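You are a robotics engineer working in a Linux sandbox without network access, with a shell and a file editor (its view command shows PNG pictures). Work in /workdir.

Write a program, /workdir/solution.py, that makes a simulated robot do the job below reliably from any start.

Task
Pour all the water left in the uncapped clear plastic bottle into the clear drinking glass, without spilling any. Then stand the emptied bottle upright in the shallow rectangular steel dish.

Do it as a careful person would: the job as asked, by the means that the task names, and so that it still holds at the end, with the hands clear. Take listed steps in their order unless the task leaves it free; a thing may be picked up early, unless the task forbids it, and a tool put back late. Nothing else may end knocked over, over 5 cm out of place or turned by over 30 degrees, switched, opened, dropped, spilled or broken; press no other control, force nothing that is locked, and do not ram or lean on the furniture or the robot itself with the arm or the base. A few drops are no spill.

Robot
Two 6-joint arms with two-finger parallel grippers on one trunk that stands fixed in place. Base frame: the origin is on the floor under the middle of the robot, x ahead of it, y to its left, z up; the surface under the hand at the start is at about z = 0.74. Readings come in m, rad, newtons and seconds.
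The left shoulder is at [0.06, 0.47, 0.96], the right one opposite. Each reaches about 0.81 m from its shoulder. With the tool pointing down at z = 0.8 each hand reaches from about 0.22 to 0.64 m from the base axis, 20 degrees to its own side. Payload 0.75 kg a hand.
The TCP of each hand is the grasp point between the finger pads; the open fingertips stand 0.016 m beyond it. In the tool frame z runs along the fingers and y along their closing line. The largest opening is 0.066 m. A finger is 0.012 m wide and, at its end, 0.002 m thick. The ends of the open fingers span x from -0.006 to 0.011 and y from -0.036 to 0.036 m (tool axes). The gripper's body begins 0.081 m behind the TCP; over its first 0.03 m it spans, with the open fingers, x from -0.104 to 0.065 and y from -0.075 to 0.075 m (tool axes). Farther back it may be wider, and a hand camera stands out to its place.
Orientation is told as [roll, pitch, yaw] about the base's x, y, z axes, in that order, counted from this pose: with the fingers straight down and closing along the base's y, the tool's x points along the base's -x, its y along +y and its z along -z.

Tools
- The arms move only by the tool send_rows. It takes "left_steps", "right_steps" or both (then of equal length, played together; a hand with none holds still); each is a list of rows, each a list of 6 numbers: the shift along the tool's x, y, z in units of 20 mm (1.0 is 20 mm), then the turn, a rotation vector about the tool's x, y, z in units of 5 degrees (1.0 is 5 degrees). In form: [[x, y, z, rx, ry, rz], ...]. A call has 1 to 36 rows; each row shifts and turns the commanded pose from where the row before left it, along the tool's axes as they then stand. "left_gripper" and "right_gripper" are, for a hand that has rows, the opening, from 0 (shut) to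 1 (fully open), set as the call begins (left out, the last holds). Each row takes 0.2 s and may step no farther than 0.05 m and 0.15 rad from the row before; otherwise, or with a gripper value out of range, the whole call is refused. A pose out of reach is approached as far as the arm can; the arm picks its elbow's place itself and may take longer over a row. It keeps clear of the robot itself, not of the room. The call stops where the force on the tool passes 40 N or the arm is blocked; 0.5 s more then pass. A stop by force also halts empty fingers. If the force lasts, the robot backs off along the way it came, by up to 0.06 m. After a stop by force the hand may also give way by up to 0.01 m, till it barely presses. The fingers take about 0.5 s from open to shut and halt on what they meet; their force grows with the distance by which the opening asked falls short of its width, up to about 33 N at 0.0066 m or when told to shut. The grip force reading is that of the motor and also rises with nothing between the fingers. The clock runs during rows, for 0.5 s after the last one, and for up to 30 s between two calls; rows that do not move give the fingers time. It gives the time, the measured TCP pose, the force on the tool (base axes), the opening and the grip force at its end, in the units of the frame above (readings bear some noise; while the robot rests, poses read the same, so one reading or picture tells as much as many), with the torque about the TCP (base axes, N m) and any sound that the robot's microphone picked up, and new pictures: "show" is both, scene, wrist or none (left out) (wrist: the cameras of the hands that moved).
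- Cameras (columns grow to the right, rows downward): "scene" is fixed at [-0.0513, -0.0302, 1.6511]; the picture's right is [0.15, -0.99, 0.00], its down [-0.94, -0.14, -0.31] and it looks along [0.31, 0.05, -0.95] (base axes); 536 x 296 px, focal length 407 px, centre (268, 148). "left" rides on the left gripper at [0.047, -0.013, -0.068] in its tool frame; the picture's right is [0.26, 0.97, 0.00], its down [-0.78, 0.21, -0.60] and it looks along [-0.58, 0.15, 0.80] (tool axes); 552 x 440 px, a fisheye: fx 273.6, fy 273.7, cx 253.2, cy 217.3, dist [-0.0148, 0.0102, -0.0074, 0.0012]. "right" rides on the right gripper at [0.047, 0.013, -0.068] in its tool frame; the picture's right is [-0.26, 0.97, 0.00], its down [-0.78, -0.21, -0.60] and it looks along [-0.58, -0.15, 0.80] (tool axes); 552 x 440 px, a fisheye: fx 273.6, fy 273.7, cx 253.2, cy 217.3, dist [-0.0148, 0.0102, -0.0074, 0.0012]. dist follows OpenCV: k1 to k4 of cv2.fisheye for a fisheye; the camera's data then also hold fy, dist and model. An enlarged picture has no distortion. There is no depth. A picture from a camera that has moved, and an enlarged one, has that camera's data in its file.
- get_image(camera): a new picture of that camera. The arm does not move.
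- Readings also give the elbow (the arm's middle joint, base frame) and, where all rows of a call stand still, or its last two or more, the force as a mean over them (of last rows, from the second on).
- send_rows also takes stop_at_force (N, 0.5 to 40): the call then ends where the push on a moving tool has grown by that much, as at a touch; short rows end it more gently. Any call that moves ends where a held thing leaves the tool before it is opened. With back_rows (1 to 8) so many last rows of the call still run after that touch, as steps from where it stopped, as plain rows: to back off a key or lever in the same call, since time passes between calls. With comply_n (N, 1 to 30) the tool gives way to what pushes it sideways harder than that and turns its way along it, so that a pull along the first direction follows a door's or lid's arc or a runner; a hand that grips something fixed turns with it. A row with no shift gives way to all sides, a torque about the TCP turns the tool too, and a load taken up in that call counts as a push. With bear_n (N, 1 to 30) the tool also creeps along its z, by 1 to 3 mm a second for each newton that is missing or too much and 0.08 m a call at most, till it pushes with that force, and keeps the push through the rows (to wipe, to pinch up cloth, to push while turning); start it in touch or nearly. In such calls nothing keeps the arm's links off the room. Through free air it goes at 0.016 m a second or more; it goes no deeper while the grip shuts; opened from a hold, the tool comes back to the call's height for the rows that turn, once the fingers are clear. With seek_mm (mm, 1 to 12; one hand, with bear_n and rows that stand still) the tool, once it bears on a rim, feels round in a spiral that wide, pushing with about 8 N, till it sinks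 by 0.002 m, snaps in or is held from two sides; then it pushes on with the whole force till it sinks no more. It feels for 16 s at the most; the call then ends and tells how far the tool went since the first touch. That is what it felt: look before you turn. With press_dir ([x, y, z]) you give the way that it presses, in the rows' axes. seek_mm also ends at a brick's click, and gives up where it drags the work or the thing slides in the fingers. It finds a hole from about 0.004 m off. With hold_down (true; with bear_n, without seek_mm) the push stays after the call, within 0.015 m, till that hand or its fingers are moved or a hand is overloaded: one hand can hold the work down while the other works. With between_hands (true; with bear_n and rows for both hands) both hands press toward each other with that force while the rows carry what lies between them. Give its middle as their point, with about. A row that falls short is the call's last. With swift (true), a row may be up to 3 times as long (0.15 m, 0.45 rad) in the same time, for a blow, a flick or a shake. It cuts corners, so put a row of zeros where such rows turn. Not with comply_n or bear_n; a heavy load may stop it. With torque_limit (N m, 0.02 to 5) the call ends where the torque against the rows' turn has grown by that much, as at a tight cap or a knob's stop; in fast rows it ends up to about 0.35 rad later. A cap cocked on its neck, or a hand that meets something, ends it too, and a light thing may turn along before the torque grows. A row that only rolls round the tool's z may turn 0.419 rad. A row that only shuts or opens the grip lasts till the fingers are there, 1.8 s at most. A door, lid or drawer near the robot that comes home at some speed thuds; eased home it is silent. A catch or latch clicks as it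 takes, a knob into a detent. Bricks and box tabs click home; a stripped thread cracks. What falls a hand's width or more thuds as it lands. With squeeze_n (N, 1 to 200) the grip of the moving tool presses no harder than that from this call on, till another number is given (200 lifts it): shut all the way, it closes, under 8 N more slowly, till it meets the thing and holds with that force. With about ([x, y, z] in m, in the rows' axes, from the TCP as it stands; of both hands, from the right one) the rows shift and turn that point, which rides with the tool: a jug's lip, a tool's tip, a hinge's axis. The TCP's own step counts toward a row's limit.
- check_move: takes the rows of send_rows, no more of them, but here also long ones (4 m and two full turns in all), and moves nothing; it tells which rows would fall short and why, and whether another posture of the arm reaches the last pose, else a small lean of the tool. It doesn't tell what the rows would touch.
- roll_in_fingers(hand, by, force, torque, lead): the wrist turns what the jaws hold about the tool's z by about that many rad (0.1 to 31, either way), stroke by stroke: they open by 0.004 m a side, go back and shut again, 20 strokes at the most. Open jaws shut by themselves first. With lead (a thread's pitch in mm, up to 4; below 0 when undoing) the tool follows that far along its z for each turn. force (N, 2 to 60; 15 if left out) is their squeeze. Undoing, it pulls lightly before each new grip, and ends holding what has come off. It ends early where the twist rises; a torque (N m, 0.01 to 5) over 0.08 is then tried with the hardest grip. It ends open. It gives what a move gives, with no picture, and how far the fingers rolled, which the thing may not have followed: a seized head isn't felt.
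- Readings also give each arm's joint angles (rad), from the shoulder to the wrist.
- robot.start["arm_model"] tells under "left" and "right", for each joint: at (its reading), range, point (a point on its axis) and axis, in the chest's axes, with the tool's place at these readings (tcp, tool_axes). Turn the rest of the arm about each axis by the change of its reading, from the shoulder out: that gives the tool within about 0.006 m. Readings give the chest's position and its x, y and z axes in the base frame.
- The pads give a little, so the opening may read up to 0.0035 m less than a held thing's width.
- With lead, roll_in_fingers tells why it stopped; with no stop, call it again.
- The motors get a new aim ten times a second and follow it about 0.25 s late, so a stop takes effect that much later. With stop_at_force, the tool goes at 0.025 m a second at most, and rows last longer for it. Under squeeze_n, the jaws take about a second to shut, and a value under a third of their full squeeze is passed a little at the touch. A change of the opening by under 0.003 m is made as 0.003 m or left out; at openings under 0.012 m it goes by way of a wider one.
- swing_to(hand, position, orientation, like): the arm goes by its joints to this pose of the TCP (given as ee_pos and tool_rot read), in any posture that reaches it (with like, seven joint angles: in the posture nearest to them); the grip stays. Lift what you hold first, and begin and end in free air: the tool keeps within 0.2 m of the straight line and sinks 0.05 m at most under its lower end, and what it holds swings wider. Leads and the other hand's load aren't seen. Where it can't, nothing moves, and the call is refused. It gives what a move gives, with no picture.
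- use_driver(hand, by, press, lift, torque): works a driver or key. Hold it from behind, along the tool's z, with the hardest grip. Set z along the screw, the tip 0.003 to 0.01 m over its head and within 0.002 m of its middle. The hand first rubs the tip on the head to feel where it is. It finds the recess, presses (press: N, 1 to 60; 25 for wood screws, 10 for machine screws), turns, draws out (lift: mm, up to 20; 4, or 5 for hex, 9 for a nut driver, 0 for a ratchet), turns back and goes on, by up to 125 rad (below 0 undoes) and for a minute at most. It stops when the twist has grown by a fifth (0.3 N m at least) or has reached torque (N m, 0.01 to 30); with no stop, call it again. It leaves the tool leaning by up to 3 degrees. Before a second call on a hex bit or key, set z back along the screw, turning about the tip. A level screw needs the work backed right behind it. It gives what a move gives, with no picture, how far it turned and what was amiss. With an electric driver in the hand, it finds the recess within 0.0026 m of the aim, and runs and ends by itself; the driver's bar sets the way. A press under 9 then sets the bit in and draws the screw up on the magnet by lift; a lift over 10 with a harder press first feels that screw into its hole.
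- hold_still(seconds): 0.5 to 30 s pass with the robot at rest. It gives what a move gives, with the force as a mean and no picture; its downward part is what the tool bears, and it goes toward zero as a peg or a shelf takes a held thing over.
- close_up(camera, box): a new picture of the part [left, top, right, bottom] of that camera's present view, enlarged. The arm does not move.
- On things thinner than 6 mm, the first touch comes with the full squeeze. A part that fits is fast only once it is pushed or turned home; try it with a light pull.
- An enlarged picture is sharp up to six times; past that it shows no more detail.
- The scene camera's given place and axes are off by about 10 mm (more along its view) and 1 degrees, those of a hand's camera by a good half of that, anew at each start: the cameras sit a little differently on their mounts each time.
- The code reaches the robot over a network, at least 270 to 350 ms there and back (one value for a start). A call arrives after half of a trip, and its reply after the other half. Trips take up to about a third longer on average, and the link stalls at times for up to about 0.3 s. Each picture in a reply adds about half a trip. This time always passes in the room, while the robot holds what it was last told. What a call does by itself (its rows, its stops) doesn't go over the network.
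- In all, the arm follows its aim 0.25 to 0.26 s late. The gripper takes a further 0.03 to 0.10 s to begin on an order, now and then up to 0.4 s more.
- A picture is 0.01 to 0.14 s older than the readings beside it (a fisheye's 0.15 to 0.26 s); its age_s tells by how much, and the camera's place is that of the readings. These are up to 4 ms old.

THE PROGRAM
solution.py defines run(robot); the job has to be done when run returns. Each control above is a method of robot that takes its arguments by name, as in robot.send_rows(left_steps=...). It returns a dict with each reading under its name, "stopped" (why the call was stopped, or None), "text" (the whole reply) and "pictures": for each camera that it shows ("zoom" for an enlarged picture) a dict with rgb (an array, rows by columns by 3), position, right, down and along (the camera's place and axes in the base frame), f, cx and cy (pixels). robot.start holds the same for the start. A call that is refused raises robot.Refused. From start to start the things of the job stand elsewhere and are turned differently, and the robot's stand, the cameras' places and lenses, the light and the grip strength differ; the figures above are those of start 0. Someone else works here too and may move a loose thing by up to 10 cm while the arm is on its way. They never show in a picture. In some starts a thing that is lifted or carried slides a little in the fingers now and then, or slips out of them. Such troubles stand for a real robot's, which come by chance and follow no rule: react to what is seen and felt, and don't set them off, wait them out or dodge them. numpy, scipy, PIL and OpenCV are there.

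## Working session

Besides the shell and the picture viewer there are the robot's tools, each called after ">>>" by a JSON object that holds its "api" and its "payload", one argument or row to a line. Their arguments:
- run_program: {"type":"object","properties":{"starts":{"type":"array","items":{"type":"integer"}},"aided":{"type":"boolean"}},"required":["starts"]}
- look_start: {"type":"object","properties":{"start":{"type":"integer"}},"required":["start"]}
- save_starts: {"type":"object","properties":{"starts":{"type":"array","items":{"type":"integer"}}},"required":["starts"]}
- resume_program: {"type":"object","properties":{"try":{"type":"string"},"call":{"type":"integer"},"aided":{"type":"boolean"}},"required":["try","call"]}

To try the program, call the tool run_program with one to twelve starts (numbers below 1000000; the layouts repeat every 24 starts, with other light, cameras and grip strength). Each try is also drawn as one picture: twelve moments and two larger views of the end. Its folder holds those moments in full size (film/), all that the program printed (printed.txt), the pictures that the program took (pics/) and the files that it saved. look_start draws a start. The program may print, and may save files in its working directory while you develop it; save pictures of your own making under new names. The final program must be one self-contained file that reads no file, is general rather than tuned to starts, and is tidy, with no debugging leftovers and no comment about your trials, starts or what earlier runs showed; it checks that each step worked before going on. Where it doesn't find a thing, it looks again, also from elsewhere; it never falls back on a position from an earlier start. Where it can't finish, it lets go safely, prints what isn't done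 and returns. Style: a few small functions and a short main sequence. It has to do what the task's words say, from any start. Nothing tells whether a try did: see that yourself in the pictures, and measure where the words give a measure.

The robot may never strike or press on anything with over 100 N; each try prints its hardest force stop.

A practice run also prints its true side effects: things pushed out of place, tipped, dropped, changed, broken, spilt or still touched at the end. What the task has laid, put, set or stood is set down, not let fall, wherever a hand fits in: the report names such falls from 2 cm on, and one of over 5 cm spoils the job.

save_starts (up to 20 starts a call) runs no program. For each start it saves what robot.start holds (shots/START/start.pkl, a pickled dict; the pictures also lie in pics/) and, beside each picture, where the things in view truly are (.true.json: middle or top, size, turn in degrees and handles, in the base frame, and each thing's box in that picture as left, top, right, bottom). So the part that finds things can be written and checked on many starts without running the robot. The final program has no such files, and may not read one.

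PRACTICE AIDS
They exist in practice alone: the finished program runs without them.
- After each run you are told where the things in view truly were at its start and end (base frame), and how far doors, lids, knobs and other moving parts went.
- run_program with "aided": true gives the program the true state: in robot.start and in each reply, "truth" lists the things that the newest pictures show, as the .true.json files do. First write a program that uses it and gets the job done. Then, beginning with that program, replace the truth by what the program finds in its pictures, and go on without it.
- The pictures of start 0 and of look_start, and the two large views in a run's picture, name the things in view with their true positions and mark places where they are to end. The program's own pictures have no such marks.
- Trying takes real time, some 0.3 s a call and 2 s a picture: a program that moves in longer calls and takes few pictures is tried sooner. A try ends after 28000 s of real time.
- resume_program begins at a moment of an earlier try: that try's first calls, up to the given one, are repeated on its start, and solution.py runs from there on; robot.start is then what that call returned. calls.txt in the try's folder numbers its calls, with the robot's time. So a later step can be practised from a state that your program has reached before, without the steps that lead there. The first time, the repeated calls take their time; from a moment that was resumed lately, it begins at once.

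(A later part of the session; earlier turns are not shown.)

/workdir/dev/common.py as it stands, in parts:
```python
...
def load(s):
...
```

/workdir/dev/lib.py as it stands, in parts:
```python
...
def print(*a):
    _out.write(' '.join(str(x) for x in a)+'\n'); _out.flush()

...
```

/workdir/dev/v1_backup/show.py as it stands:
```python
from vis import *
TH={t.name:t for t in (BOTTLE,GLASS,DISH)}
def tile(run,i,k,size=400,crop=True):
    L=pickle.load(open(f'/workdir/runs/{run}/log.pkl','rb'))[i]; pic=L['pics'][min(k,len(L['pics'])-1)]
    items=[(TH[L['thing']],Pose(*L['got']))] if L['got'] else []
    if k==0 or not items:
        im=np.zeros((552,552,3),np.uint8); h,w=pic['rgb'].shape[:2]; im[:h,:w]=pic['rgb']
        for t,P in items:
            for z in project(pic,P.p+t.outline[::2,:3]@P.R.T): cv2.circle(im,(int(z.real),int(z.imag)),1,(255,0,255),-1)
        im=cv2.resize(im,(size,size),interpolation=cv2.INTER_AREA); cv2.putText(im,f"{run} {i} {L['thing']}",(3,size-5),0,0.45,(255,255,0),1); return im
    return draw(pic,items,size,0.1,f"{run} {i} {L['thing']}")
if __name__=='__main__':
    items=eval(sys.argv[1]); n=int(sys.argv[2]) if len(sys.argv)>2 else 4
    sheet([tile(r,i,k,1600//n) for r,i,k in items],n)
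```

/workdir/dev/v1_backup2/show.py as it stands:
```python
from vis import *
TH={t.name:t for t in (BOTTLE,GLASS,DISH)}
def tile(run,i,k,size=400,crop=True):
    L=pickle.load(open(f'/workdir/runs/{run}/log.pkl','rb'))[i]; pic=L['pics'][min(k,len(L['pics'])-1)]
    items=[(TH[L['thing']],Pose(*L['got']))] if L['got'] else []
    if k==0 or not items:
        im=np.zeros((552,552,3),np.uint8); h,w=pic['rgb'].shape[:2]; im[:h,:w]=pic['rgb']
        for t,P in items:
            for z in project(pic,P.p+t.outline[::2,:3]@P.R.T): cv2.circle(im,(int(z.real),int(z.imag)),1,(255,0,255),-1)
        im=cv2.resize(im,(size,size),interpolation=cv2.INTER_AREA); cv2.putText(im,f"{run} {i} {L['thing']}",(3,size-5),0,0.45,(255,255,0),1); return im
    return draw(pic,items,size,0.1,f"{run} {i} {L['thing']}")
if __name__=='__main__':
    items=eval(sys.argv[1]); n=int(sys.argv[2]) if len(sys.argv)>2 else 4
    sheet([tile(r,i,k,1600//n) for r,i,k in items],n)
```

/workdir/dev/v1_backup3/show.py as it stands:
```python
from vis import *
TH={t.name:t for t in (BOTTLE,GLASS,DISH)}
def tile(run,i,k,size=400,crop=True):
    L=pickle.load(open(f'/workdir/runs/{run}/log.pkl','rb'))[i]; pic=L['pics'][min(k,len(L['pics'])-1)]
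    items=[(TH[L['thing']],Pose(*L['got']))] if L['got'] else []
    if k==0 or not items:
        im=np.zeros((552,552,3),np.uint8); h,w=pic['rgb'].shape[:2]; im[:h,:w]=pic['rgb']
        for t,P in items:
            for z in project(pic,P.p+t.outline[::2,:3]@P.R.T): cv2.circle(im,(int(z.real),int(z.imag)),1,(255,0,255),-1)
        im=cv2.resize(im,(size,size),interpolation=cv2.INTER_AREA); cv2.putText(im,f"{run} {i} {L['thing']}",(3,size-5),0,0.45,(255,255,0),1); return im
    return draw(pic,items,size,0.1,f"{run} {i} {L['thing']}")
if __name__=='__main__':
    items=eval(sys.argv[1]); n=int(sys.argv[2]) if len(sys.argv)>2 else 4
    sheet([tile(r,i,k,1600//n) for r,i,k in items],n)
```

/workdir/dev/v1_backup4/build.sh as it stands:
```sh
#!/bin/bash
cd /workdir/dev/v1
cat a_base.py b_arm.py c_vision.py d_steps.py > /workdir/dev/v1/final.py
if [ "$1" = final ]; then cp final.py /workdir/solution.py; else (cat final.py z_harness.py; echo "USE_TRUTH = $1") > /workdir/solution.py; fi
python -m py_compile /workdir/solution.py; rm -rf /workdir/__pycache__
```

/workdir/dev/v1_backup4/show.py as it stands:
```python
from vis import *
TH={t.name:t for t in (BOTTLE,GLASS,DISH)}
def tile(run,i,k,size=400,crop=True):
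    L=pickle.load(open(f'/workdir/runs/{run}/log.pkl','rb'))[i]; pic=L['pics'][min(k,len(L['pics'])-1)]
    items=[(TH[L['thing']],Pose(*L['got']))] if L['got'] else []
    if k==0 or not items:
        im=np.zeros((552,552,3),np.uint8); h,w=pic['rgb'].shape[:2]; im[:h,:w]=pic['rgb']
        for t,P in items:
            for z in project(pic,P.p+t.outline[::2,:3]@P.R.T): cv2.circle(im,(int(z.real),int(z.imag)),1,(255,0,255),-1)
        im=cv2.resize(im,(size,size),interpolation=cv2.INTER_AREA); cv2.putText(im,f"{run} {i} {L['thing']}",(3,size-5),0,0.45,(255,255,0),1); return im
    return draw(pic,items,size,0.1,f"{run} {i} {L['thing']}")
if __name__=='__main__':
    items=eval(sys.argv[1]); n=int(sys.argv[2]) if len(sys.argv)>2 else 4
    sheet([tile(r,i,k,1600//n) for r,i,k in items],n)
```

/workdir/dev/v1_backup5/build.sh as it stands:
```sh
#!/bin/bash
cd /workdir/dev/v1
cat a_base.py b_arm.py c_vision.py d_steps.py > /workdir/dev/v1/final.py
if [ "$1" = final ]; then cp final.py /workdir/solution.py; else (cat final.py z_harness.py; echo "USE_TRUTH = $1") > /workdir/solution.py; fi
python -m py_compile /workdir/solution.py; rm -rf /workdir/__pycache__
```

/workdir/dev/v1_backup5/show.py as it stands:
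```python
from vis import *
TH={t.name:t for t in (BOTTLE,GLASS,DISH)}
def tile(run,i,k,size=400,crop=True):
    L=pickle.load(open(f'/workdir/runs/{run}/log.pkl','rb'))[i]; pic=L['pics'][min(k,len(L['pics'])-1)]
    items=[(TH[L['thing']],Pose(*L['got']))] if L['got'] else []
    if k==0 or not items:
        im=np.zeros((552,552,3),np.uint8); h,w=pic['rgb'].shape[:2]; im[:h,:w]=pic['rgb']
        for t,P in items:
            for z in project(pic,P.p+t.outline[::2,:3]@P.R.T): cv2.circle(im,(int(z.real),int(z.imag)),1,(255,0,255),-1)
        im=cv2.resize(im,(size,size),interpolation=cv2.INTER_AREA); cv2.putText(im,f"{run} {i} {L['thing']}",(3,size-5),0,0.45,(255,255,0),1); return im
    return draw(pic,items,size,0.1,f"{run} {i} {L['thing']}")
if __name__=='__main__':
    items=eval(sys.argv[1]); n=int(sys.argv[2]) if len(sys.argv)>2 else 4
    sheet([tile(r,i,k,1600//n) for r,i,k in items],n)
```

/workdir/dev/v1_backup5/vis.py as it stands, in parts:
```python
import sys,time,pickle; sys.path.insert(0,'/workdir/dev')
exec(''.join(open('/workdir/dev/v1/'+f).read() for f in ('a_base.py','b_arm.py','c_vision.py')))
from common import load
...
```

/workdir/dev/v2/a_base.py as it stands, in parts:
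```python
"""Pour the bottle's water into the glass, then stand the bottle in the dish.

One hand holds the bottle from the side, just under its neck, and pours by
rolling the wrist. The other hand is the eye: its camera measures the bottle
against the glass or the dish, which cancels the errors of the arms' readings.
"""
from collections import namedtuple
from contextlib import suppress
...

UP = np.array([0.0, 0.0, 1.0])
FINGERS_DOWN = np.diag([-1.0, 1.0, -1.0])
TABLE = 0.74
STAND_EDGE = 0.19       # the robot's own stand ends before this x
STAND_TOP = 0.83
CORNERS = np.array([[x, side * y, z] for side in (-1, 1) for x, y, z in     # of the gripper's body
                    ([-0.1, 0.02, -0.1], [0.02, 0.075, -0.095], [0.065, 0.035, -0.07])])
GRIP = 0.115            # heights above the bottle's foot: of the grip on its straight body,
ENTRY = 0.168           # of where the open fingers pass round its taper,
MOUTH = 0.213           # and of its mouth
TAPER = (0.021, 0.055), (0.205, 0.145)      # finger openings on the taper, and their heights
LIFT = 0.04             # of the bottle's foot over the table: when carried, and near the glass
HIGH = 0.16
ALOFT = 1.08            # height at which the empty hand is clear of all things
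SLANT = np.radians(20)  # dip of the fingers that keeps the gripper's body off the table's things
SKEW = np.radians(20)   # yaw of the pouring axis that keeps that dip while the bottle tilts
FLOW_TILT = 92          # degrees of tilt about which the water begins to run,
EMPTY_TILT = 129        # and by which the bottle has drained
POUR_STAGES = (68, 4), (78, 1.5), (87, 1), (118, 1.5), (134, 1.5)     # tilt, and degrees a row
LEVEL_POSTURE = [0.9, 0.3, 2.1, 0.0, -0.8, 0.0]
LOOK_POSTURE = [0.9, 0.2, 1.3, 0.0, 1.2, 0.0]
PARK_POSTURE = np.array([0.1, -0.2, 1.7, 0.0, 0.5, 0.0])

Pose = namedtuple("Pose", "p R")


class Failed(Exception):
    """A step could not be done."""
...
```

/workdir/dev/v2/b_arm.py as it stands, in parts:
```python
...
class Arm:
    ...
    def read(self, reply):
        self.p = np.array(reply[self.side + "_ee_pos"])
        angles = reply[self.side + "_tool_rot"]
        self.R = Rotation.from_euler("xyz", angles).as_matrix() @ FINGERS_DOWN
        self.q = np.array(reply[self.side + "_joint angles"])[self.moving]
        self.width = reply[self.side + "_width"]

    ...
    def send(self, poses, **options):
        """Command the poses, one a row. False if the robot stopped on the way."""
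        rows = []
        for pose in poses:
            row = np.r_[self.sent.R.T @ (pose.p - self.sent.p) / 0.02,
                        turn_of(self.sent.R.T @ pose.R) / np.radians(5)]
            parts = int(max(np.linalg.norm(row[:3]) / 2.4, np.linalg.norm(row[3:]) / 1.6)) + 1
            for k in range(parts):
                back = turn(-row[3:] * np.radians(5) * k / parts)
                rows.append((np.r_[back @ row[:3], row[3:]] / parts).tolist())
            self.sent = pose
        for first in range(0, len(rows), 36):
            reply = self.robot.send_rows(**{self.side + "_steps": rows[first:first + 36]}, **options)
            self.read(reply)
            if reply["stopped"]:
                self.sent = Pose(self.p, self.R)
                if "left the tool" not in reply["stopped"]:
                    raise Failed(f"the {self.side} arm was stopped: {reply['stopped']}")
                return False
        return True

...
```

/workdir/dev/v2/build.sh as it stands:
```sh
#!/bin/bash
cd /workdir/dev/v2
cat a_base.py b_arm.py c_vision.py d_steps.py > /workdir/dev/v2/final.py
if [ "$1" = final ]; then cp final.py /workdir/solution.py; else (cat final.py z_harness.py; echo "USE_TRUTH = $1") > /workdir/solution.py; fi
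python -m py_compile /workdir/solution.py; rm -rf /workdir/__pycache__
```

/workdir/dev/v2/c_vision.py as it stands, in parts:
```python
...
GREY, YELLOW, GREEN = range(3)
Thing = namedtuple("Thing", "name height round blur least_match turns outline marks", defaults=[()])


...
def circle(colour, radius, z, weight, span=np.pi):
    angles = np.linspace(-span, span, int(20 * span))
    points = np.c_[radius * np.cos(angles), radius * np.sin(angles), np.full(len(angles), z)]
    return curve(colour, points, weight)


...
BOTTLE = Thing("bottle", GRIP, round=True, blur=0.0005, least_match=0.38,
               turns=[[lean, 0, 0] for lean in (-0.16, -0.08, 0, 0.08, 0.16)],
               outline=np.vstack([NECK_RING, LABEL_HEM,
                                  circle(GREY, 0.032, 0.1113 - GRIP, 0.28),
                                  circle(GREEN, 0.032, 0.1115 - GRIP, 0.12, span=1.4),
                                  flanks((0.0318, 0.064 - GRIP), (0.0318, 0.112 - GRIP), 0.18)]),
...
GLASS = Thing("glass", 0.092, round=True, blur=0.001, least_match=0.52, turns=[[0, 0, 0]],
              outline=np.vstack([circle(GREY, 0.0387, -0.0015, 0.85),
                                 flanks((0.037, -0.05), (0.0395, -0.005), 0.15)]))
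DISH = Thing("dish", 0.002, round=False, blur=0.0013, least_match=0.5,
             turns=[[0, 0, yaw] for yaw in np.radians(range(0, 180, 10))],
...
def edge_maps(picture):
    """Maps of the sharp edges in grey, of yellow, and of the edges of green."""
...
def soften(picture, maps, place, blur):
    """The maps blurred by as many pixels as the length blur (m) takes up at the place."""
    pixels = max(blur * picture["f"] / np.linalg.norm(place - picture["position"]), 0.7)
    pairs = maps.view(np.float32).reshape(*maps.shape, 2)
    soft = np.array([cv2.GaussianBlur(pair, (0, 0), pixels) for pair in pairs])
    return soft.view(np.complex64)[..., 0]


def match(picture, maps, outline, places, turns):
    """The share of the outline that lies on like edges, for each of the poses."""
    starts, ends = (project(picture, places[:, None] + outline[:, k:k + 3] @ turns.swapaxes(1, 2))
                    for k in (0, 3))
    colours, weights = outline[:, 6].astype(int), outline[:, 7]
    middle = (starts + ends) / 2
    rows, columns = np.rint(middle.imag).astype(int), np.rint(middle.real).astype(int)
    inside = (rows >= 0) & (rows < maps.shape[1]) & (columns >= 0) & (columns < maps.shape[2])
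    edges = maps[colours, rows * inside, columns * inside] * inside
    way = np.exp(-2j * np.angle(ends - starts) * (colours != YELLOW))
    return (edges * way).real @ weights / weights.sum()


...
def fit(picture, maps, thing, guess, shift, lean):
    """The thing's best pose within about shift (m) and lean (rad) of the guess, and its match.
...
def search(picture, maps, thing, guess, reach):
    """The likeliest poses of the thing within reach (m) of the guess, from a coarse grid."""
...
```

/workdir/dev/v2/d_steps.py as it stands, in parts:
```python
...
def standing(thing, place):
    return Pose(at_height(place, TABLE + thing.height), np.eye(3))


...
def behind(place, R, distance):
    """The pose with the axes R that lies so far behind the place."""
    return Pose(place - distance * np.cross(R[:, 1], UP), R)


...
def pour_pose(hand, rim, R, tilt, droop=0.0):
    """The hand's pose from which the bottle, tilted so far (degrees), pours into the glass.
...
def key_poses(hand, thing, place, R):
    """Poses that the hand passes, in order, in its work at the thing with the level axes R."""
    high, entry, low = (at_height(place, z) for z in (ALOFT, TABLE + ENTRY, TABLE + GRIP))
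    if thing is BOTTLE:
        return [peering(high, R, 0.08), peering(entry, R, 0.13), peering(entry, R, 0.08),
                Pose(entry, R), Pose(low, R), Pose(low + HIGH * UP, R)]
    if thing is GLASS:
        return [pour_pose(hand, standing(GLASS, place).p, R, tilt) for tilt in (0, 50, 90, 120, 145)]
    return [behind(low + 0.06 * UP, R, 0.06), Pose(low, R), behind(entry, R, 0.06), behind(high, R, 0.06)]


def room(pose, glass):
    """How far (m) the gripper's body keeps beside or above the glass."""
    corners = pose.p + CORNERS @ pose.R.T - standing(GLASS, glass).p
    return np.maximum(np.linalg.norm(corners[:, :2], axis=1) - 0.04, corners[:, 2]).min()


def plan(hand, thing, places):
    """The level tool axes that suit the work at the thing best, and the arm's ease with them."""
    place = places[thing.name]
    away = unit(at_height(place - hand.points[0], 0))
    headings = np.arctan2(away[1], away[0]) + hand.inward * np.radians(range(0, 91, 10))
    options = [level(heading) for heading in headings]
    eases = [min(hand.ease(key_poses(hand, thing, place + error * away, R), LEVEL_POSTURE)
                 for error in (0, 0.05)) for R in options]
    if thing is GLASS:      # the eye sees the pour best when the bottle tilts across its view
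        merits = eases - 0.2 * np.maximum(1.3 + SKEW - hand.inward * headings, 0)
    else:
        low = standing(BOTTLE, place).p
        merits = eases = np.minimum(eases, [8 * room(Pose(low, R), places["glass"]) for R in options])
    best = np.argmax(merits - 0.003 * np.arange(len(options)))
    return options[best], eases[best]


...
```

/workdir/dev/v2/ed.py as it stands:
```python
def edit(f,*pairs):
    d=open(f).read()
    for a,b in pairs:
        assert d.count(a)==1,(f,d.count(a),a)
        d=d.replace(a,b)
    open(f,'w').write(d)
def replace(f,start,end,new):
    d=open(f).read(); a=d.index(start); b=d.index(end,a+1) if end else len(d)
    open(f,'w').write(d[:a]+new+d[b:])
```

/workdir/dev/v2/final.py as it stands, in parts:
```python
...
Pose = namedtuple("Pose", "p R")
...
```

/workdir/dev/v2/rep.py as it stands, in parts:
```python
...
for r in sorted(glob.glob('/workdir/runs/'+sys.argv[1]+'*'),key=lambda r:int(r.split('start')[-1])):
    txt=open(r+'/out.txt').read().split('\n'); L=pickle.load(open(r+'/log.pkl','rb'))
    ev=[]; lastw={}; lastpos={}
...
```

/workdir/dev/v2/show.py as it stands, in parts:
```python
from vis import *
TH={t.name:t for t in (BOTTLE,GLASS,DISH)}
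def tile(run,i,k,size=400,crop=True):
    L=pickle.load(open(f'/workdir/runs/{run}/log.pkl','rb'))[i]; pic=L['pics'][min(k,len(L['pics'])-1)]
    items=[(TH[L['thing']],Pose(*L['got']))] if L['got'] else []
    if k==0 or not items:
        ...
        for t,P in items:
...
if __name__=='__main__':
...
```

```bash
cd /workdir/dev/v2; grep -E "spot|FAKE|lift|put_back/let_go/fingers" /workdir/runs/029_start1080/out.txt | cut -c1-170 | sed -n 7,36p; grep -E "spot (8|9|10|11) |FAKE" /workdir/runs/029_start1076/out.txt /workdir/runs/029_start1086/out.txt -h| cut -c1-170;  grep -E "lift|pick_up/find .* bottle" /workdir/runs/029_start1098/out.txt | cut -c1-170; python show.py "[('029_start1076',8,0),('029_start1076',8,1),('029_start1086',10,0),('029_start1098',36,0)]" 4
```

```text
FAKE glass [0.389 0.13  0.845] [0.356 0.036 0.845]
FAKE bottle [0.238 0.066 0.867] [0.329 0.025 0.867]
FAKE dish [ 0.253 -0.119  0.753] [ 0.32  -0.194  0.753]
   spot 6 pour/pick_up/find/find right bottle [0.217 0.06  0.854] [0.018 0.009 1.   ] off [-0.017 -0.011 -0.001] [0.62 0.37 0.6  0.59 0.68] 1.9s
FAKE find [0.21  0.011 0.854]
   spot 7 pour/pick_up right glass [0.358 0.137 0.827] [0.018 0.013 1.   ] off [-0.022  0.    -0.005] [0.83 0.36 0.63 0.35 0.71] 0.9s
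   spot 9 pour/pick_up/find/find right bottle [0.216 0.064 0.857] [0.011 0.001 1.   ] off [-0.018 -0.007  0.002] [0.64 0.64 0.62 0.2  0.7 ] 1.8s
   spot 10 pour/pick_up right glass [0.356 0.142 0.831] [0.007 0.009 1.   ] off [-0.024  0.005 -0.001] [0.84 0.35 0.34 0.34 0.74] 0.9s
   spot 12 pour/pick_up/close_in left bottle [0.24  0.074 0.859] [0.016 0.032 0.999] off [0.006 0.003 0.004] [0.58 0.42 0.38 0.57 0.58] 2.0s
   spot 13 pour/pick_up/close_in left bottle [0.239 0.074 0.858] [0.016 0.032 0.999] off [0.004 0.003 0.003] [0.6  0.59 0.58 0.59 0.6 ] 1.7s
  75.6 l pour/pick_up/lift                      [0.233 0.071 0.891] w 0.0568  [0.229, 0.078, 0.867] 0 0.76 
   spot 15 pour/pick_up/lift right bottle [0.208 0.076 0.873] [-0.     0.017  1.   ] off [-0.021 -0.002 -0.003] [0.57 0.55 0.54 0.16 0.57] 1.6s
  85.7 l pour/pick_up/put_back/let_go/fingers   [0.237 0.066 0.868] w 0.0661  [0.232, 0.075, 0.847] 0 0.74 
   spot 16 pour/pick_up/find/find right bottle [0.215 0.069 0.86 ] [ 0.004 -0.001  1.   ] off [-0.016 -0.006  0.005] [0.64 0.32 0.63 0.61 0.67] 1.7s
   spot 17 pour/pick_up right glass [0.358 0.144 0.835] [0.006 0.004 1.   ] off [-0.022  0.007  0.003] [0.85 0.43 0.39 0.36 0.75] 0.9s
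   spot 19 pour/pick_up/close_in left bottle [0.238 0.078 0.859] [0.02  0.032 0.999] off [0.007 0.002 0.004] [0.61 0.43 0.42 0.41 0.58] 2.4s
   spot 20 pour/pick_up/close_in left bottle [0.236 0.078 0.859] [0.018 0.033 0.999] off [0.005 0.003 0.004] [0.61 0.59 0.6  0.59 0.6 ] 1.7s
 127.2 l pour/pick_up/lift                      [0.231 0.075 0.891] w 0.0571  [0.227, 0.081, 0.87] 1 0.763 
   spot 22 pour/pick_up/lift right bottle [0.207 0.082 0.878] [-0.012  0.015  1.   ] off [-0.02   0.    -0.001] [0.57 0.55 0.55 0.55 0.57] 1.7s
 138.7 l pour/pick_up/put_back/let_go/fingers   [0.235 0.07  0.862] w 0.0661  [0.229, 0.078, 0.846] 0 0.74 
   spot 23 pour/pick_up/find/find right bottle [0.213 0.072 0.859] [ 0.004 -0.001  1.   ] off [-0.016 -0.006  0.004] [0.64 0.63 0.31 0.62 0.67] 1.9s
   spot 24 pour/pick_up right glass [0.359 0.144 0.835] [0.006 0.003 1.   ] off [-0.021  0.007  0.003] [0.85 0.42 0.33 0.35 0.75] 0.9s
   spot 26 pour/pick_up/close_in left bottle [0.234 0.08  0.859] [0.017 0.037 0.999] off [0.005 0.002 0.004] [0.6  0.37 0.36 0.35 0.6 ] 2.1s
   spot 27 pour/pick_up/close_in left bottle [0.234 0.081 0.859] [0.023 0.034 0.999] off [0.005 0.002 0.004] [0.59 0.58 0.57 0.59 0.59] 1.8s
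 179.6 l pour/pick_up/lift                      [0.228 0.079 0.892] w 0.056  [0.23, 0.086, 0.881] 2 0.774 
   spot 29 pour/pick_up/lift right bottle [0.211 0.087 0.89 ] [0.017 0.037 0.999] off [-0.02  -0.    -0.001] [0.54 0.51 0.27 0.53 0.55] 1.7s
   spot 30 pour/bring_over/find/find right glass [0.368 0.129 0.821] [-0.007  0.016  1.   ] off [-0.012 -0.008 -0.011] [0.86 0.39 0.44 0.86 0.72] 0.9s
   spot 32 pour/tip_out/measure right bottle [0.465 0.163 0.942] [-0.903 -0.182  0.39 ] off [-0.01   0.004 -0.014] [0.56 0.53 0.29 0.26 0.54] 1.7s
   spot 34 pour/tip_out/measure right bottle [0.481 0.154 0.949] [-0.905 -0.197  0.376] off [-0.011  0.    -0.01 ] [0.55 0.31 0.54 0.53 0.55] 1.7s
   spot 36 pour/tip_out/measure right bottle [0.485 0.156 0.919] [-0.959 -0.199  0.201] off [-0.011  0.001 -0.012] [0.53 0.51 0.52 0.52 0.54] 1.5s
FAKE glass [0.24  0.219 0.81 ] [0.322 0.277 0.81 ]
FAKE bottle [0.292 0.12  0.832] [0.385 0.084 0.832]
FAKE dish [ 0.34  -0.218  0.733] [ 0.261 -0.279  0.733]
FAKE find [0.326 0.062 0.837]
   spot 8 pour/pick_up right glass [0.267 0.158 0.77 ] [0.016 0.05  0.999] off [ 0.02  -0.066 -0.062] [0.61 0.31 0.33 0.59 0.48 0.54] 1.1s
   spot 10 pour/pick_up/find/find right bottle [0.286 0.094 0.834] [0.012 0.04  0.999] off [-0.005 -0.023 -0.021] [0.52 0.24 0.27 0.19 0.62] 1.9s
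   spot 11 pour/pick_up right glass [0.239 0.215 0.796] [-0.005  0.019  1.   ] off [-0.008 -0.009 -0.036] [0.61 0.58 0.38 0.6  0.53] 0.9s
   spot 8 survey/survey right dish [ 0.271 -0.228  0.75 ] [-0.053 -0.032  0.998] off [0.013 0.012 0.008] [0.59 0.51 0.27 0.24 0.54] 2.0s
FAKE glass [0.235 0.07  0.867] [0.331 0.096 0.867]
FAKE bottle [ 0.282 -0.055  0.883] [ 0.362 -0.114  0.883]
FAKE dish [ 0.271 -0.228  0.75 ] [ 0.319 -0.315  0.75 ]
   spot 9 pour/pick_up/find/find left bottle [ 0.281 -0.049  0.877] [0.051 0.045 0.998] off [-0.02   0.007  0.022] [0.49 0.3  0.48 0.19 0.57] 1.8s
FAKE find [ 0.238 -0.024  0.877]
   spot 10 pour/pick_up left glass None None off None [0.84 0.84 0.84 0.36 0.5  0.49] 1.1s
  89.0 l pour/pick_up/lift                      [0.235 0.022 0.889] w 0.0583  [0.231, 0.023, 0.867] 6 0.757 
   spot 16 pour/pick_up/lift right bottle [0.223 0.024 0.864] [0.099 0.09  0.991] off [-0.009  0.    -0.012] [0.64 0.64 0.64 0.65 0.65] 1.5s
 141.5 l pour/pick_up/lift                      [0.219 0.022 0.89 ] w 0.0581  [0.215, 0.023, 0.883] 0 0.776 
   spot 23 pour/pick_up/lift right bottle [0.201 0.027 0.884] [0.022 0.013 1.   ] off [-0.014  0.004 -0.008] [0.54 0.52 0.27 0.51 0.54] 1.6s
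 279.4 r stand_in_dish/pick_up/lift             [0.202 0.02  0.894] w 0.0536  [0.206, 0.008, 0.892] 1 0.785 
 280.7 r stand_in_dish/pick_up/lift             [0.203 0.021 0.885] w 0.0536  [0.208, 0.009, 0.884] 1 0.777 
   spot 41 stand_in_dish/pick_up/lift left bottle [0.199 0.024 0.881] [-0.018  0.016  1.   ] off [-0.009  0.015 -0.011] [0.46 0.28 0.44 0.44 0.49] 1.5s
```

View /workdir/dev/w.png

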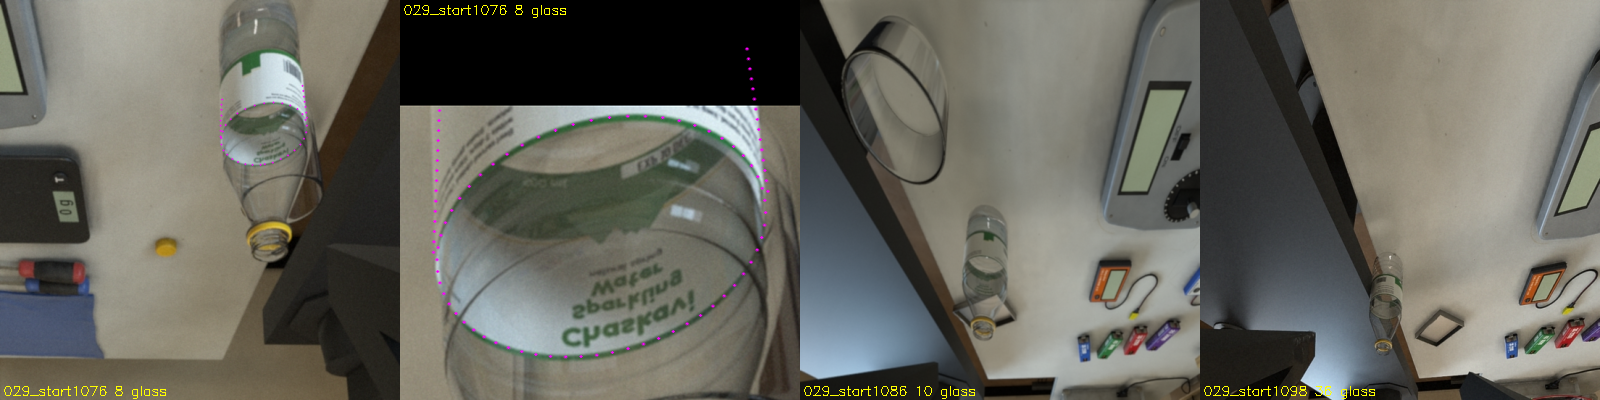

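```bash
cd /workdir/dev/v2; cat > e4.py <<'E'
from ed import *
edit('c_vision.py',('''              outline=np.vstack([circle(GREY, 0.0387, -0.0015, 0.85),
''','''              outline=np.vstack([circle(GREY, 0.0387, -0.0015, 0.85),
                                 circle(GREEN, 0.0387, -0.0015, -0.6),      # unlike the label's edge
'''),('@ weights / weights.sum()','@ weights / weights[weights > 0].sum()'))
E
python e4.py; cat > t7.py <<'E'
from vis import *
import glob
OLD=GLASS.outline[GLASS.outline[:,7]>0]; rows=[]
for r in sorted(glob.glob('/workdir/runs/02[5-9]*')):
    for i,l in enumerate(pickle.load(open(r+'/log.pkl','rb'))):
        if l['thing']=='glass' and l['got']:
            pic=l['pics'][-1]; P=Pose(*l['got']); m=soften(pic,edge_maps(pic),P.p,GLASS.blur)
            a,b=[match(pic,m,o,P.p[None],P.R[None])[0] for o in (OLD,GLASS.outline)]
            rows.append((b-a,a,b,r[-13:],i,l['where'],'still' in l))
rows.sort(); print(len(rows))
for r in rows[:8]: print(np.round(r[:3],2),*r[3:])
print('lowest spots',[(round(r[2],2),r[3],r[4]) for r in sorted((r for r in rows if not r[-1]),key=lambda r:r[2])[:6]])
print('lowest still',[(round(r[2],2),r[3],r[4]) for r in sorted((r for r in rows if r[-1]),key=lambda r:r[2])[:6]])
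l=pickle.load(open('/workdir/runs/029_start1076/log.pkl','rb'))[8]; pic=l['pics'][0]; maps=edge_maps(pic)
for p in search(pic,maps,GLASS,Pose(*l['guess']),.13):
    f=fit(pic,maps,GLASS,p,.004,.06); print(f[0].p,f[1])
E
python t7.py
```

```text
214
[-0.24  0.54  0.3 ] 029_start1076 8 pour/pick_up False
[-0.    0.51  0.51] 025_start1028 20 pour/tip_out True
[-0.    0.66  0.66] 025_start1015 18 pour/tip_out True
[-0.    0.69  0.69] 025_start1021 24 pour/tip_out True
[-0.    0.64  0.63] 029_start1076 17 pour/bring_over/find/find False
[-0.    0.53  0.53] 025_start1028 22 pour/tip_out True
[-0.    0.66  0.66] 025_start1015 14 pour/tip_out True
[-0.    0.69  0.69] 025_start1021 26 pour/tip_out True
lowest spots [(np.float64(0.3), '029_start1076', 8), (np.float64(0.52), '029_start1076', 11), (np.float64(0.57), '025_start1015', 11), (np.float64(0.59), 's/026_start14', 10), (np.float64(0.63), '025_start1028', 11), (np.float64(0.63), '029_start1076', 17)]
lowest still [(np.float64(0.45), '029_start1076', 26), (np.float64(0.47), '029_start1076', 24), (np.float64(0.48), '028_start1052', 21), (np.float64(0.49), '028_start1052', 19), (np.float64(0.51), '025_start1028', 20), (np.float64(0.52), '029_start1076', 28)]
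[0.237 0.213 0.797] 0.6063319739656498
[0.207 0.325 0.767] 0.30731013672658863
[0.213 0.377 0.73 ] 0.3282962603648459
[0.268 0.157 0.77 ] 0.4833455331062211
```

```bash
cd /workdir/dev/v2; cat > e5.py <<'E'
from ed import *
replace('a_base.py','"""Pour the','from collections','''"""Pour the bottle's water into the glass, then stand the bottle in the dish.

One hand holds the bottle's body from the side and pours by rolling the wrist.
The other hand is the eye: its camera measures the bottle against the glass or
the dish, which cancels the errors of the arms' readings.
"""
''')
replace('a_base.py','UP = np','Pose = named','''UP = np.array([0.0, 0.0, 1.0])
FINGERS_DOWN = np.diag([-1.0, 1.0, -1.0])
TABLE = 0.74
STAND_EDGE = 0.19       # the robot's own stand ends before this x
STAND_TOP = 0.83
ALOFT = 1.08            # height at which an empty hand is clear of all things

GRIP = 0.115            # heights above the bottle's foot: of the grip on its straight body,
ENTRY = 0.168           # of where the open fingers pass round its taper,
MOUTH = 0.213           # and of its mouth
TAPER = (0.021, 0.055), (0.205, 0.145)      # finger openings on the taper, and their heights
LIFT = 0.04             # height of the carried bottle's foot over the table,
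HIGH = 0.16             # and the same near the glass

SLANT = np.radians(20)  # dip of the fingers that keeps the gripper's body off the table's things
SKEW = np.radians(20)   # yaw of the pouring axis that keeps that dip while the bottle tilts
FLOW_TILT = 92          # degrees of tilt about which the water begins to run,
EMPTY_TILT = 129        # and by which the bottle has drained
POUR_STAGES = (68, 4), (78, 1.5), (87, 1), (118, 1.5), (134, 1.5)     # tilt, and degrees a row

CORNERS = np.array([[x, side * y, z] for side in (-1, 1) for x, y, z in     # of the gripper's body
                    ([-0.1, 0.02, -0.1], [0.02, 0.075, -0.095], [0.065, 0.035, -0.07])])
LEVEL_POSTURE = np.array([0.9, 0.3, 2.1, 0.0, -0.8, 0.0])
LOOK_POSTURE = np.array([0.9, 0.2, 1.3, 0.0, 1.2, 0.0])
PARK_POSTURE = np.array([0.1, -0.2, 1.7, 0.0, 0.5, 0.0])

''')
edit('b_arm.py',('''            reply = self.robot.send_rows(**{self.side + "_steps": rows[first:first + 36]}, **options)
''','''            steps = {self.side + "_steps": rows[first:first + 36]}
            reply = self.robot.send_rows(**steps, **options)
'''))
edit('c_vision.py',('''Thing = namedtuple("Thing", "name height round blur least_match turns outline marks", defaults=[()])''','''Thing = namedtuple("Thing", "name height round blur least_match turns outline marks",
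                   defaults=[()])'''),('-0.6),      # unlike the label\'s edge','-0.6),     # unlike the label'))
edit('d_steps.py',('''        return [pour_pose(hand, standing(GLASS, place).p, R, tilt) for tilt in (0, 50, 90, 120, 145)]
    return [behind(low + 0.06 * UP, R, 0.06), Pose(low, R), behind(entry, R, 0.06), behind(high, R, 0.06)]
''','''        rim = standing(GLASS, place).p
        return [pour_pose(hand, rim, R, tilt) for tilt in (0, 50, 90, 120, 145)]
    return [behind(low + 0.06 * UP, R, 0.06), Pose(low, R),
            behind(entry, R, 0.06), behind(high, R, 0.06)]
'''),('''        low = standing(BOTTLE, place).p
        merits = eases = np.minimum(eases, [8 * room(Pose(low, R), places["glass"]) for R in options])
''','''        gaps = [room(Pose(standing(BOTTLE, place).p, R), places["glass"]) for R in options]
        merits = eases = np.minimum(eases, 8 * np.array(gaps))
'''))
E
python e5.py; ./build.sh final; awk 'length>100 {print FILENAME": "FNR": "length}' /workdir/solution.py; wc -l /workdir/solution.py; python - <<'E'
import re,ast
s=open('/workdir/solution.py').read(); t=ast.parse(s)
names=[n.name for n in ast.walk(t) if isinstance(n,(ast.FunctionDef,ast.ClassDef))]+[x.id for n in t.body if isinstance(n,ast.Assign) for x in ast.walk(n.targets[0]) if isinstance(x,ast.Name)]
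print([n for n in names if len(re.findall(r'\b'+n+r'\b',s))<2])
E
grep -n -B3 -- "^# -----" /workdir/solution.py | head -50
```

```text
877 /workdir/solution.py
['__init__']
45-    """A step could not be done."""
46-
47-
48:# ---------------------------------------------------------------- geometry
--
114-    return picture["f"] * across + complex(picture["cx"], picture["cy"])
115-
116-
117:# ---------------------------------------------------------------- the arms
--
289-        return self.robot.close_up(camera=self.side, box=box)["pictures"]["zoom"]
290-
291-
292:# ---------------------------------------------------------------- seeing
--
473-def still_there(eye, thing, pose):
474-    """Whether the thing is where the eye, unmoved since, has seen it."""
475-    return shows(eye.zoom(surround(thing, pose, 0.01)), thing, pose)
476:# ---------------------------------------------------------------- looking
--
557-    return hand.p - to_level @ (bottle.p - target.p), to_level @ bottle.R[:, 2]
558-
559-
560:# ---------------------------------------------------------------- planning
--
635-    return sorted(arms, key=merit, reverse=True)
636-
637-
638:# ---------------------------------------------------------------- handling
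--
762-    return pose if apart(pose.p, place) < 0.06 else None
763-
764-
765:# ---------------------------------------------------------------- the job
```

```bash
cd /workdir/dev/v2; printf '\n\n' >> c_vision.py; ./build.sh final; sed -n 473,480p /workdir/solution.py
```

```text
def still_there(eye, thing, pose):
    """Whether the thing is where the eye, unmoved since, has seen it."""
    return shows(eye.zoom(surround(thing, pose, 0.01)), thing, pose)


# ---------------------------------------------------------------- looking

def holding(hand):
```

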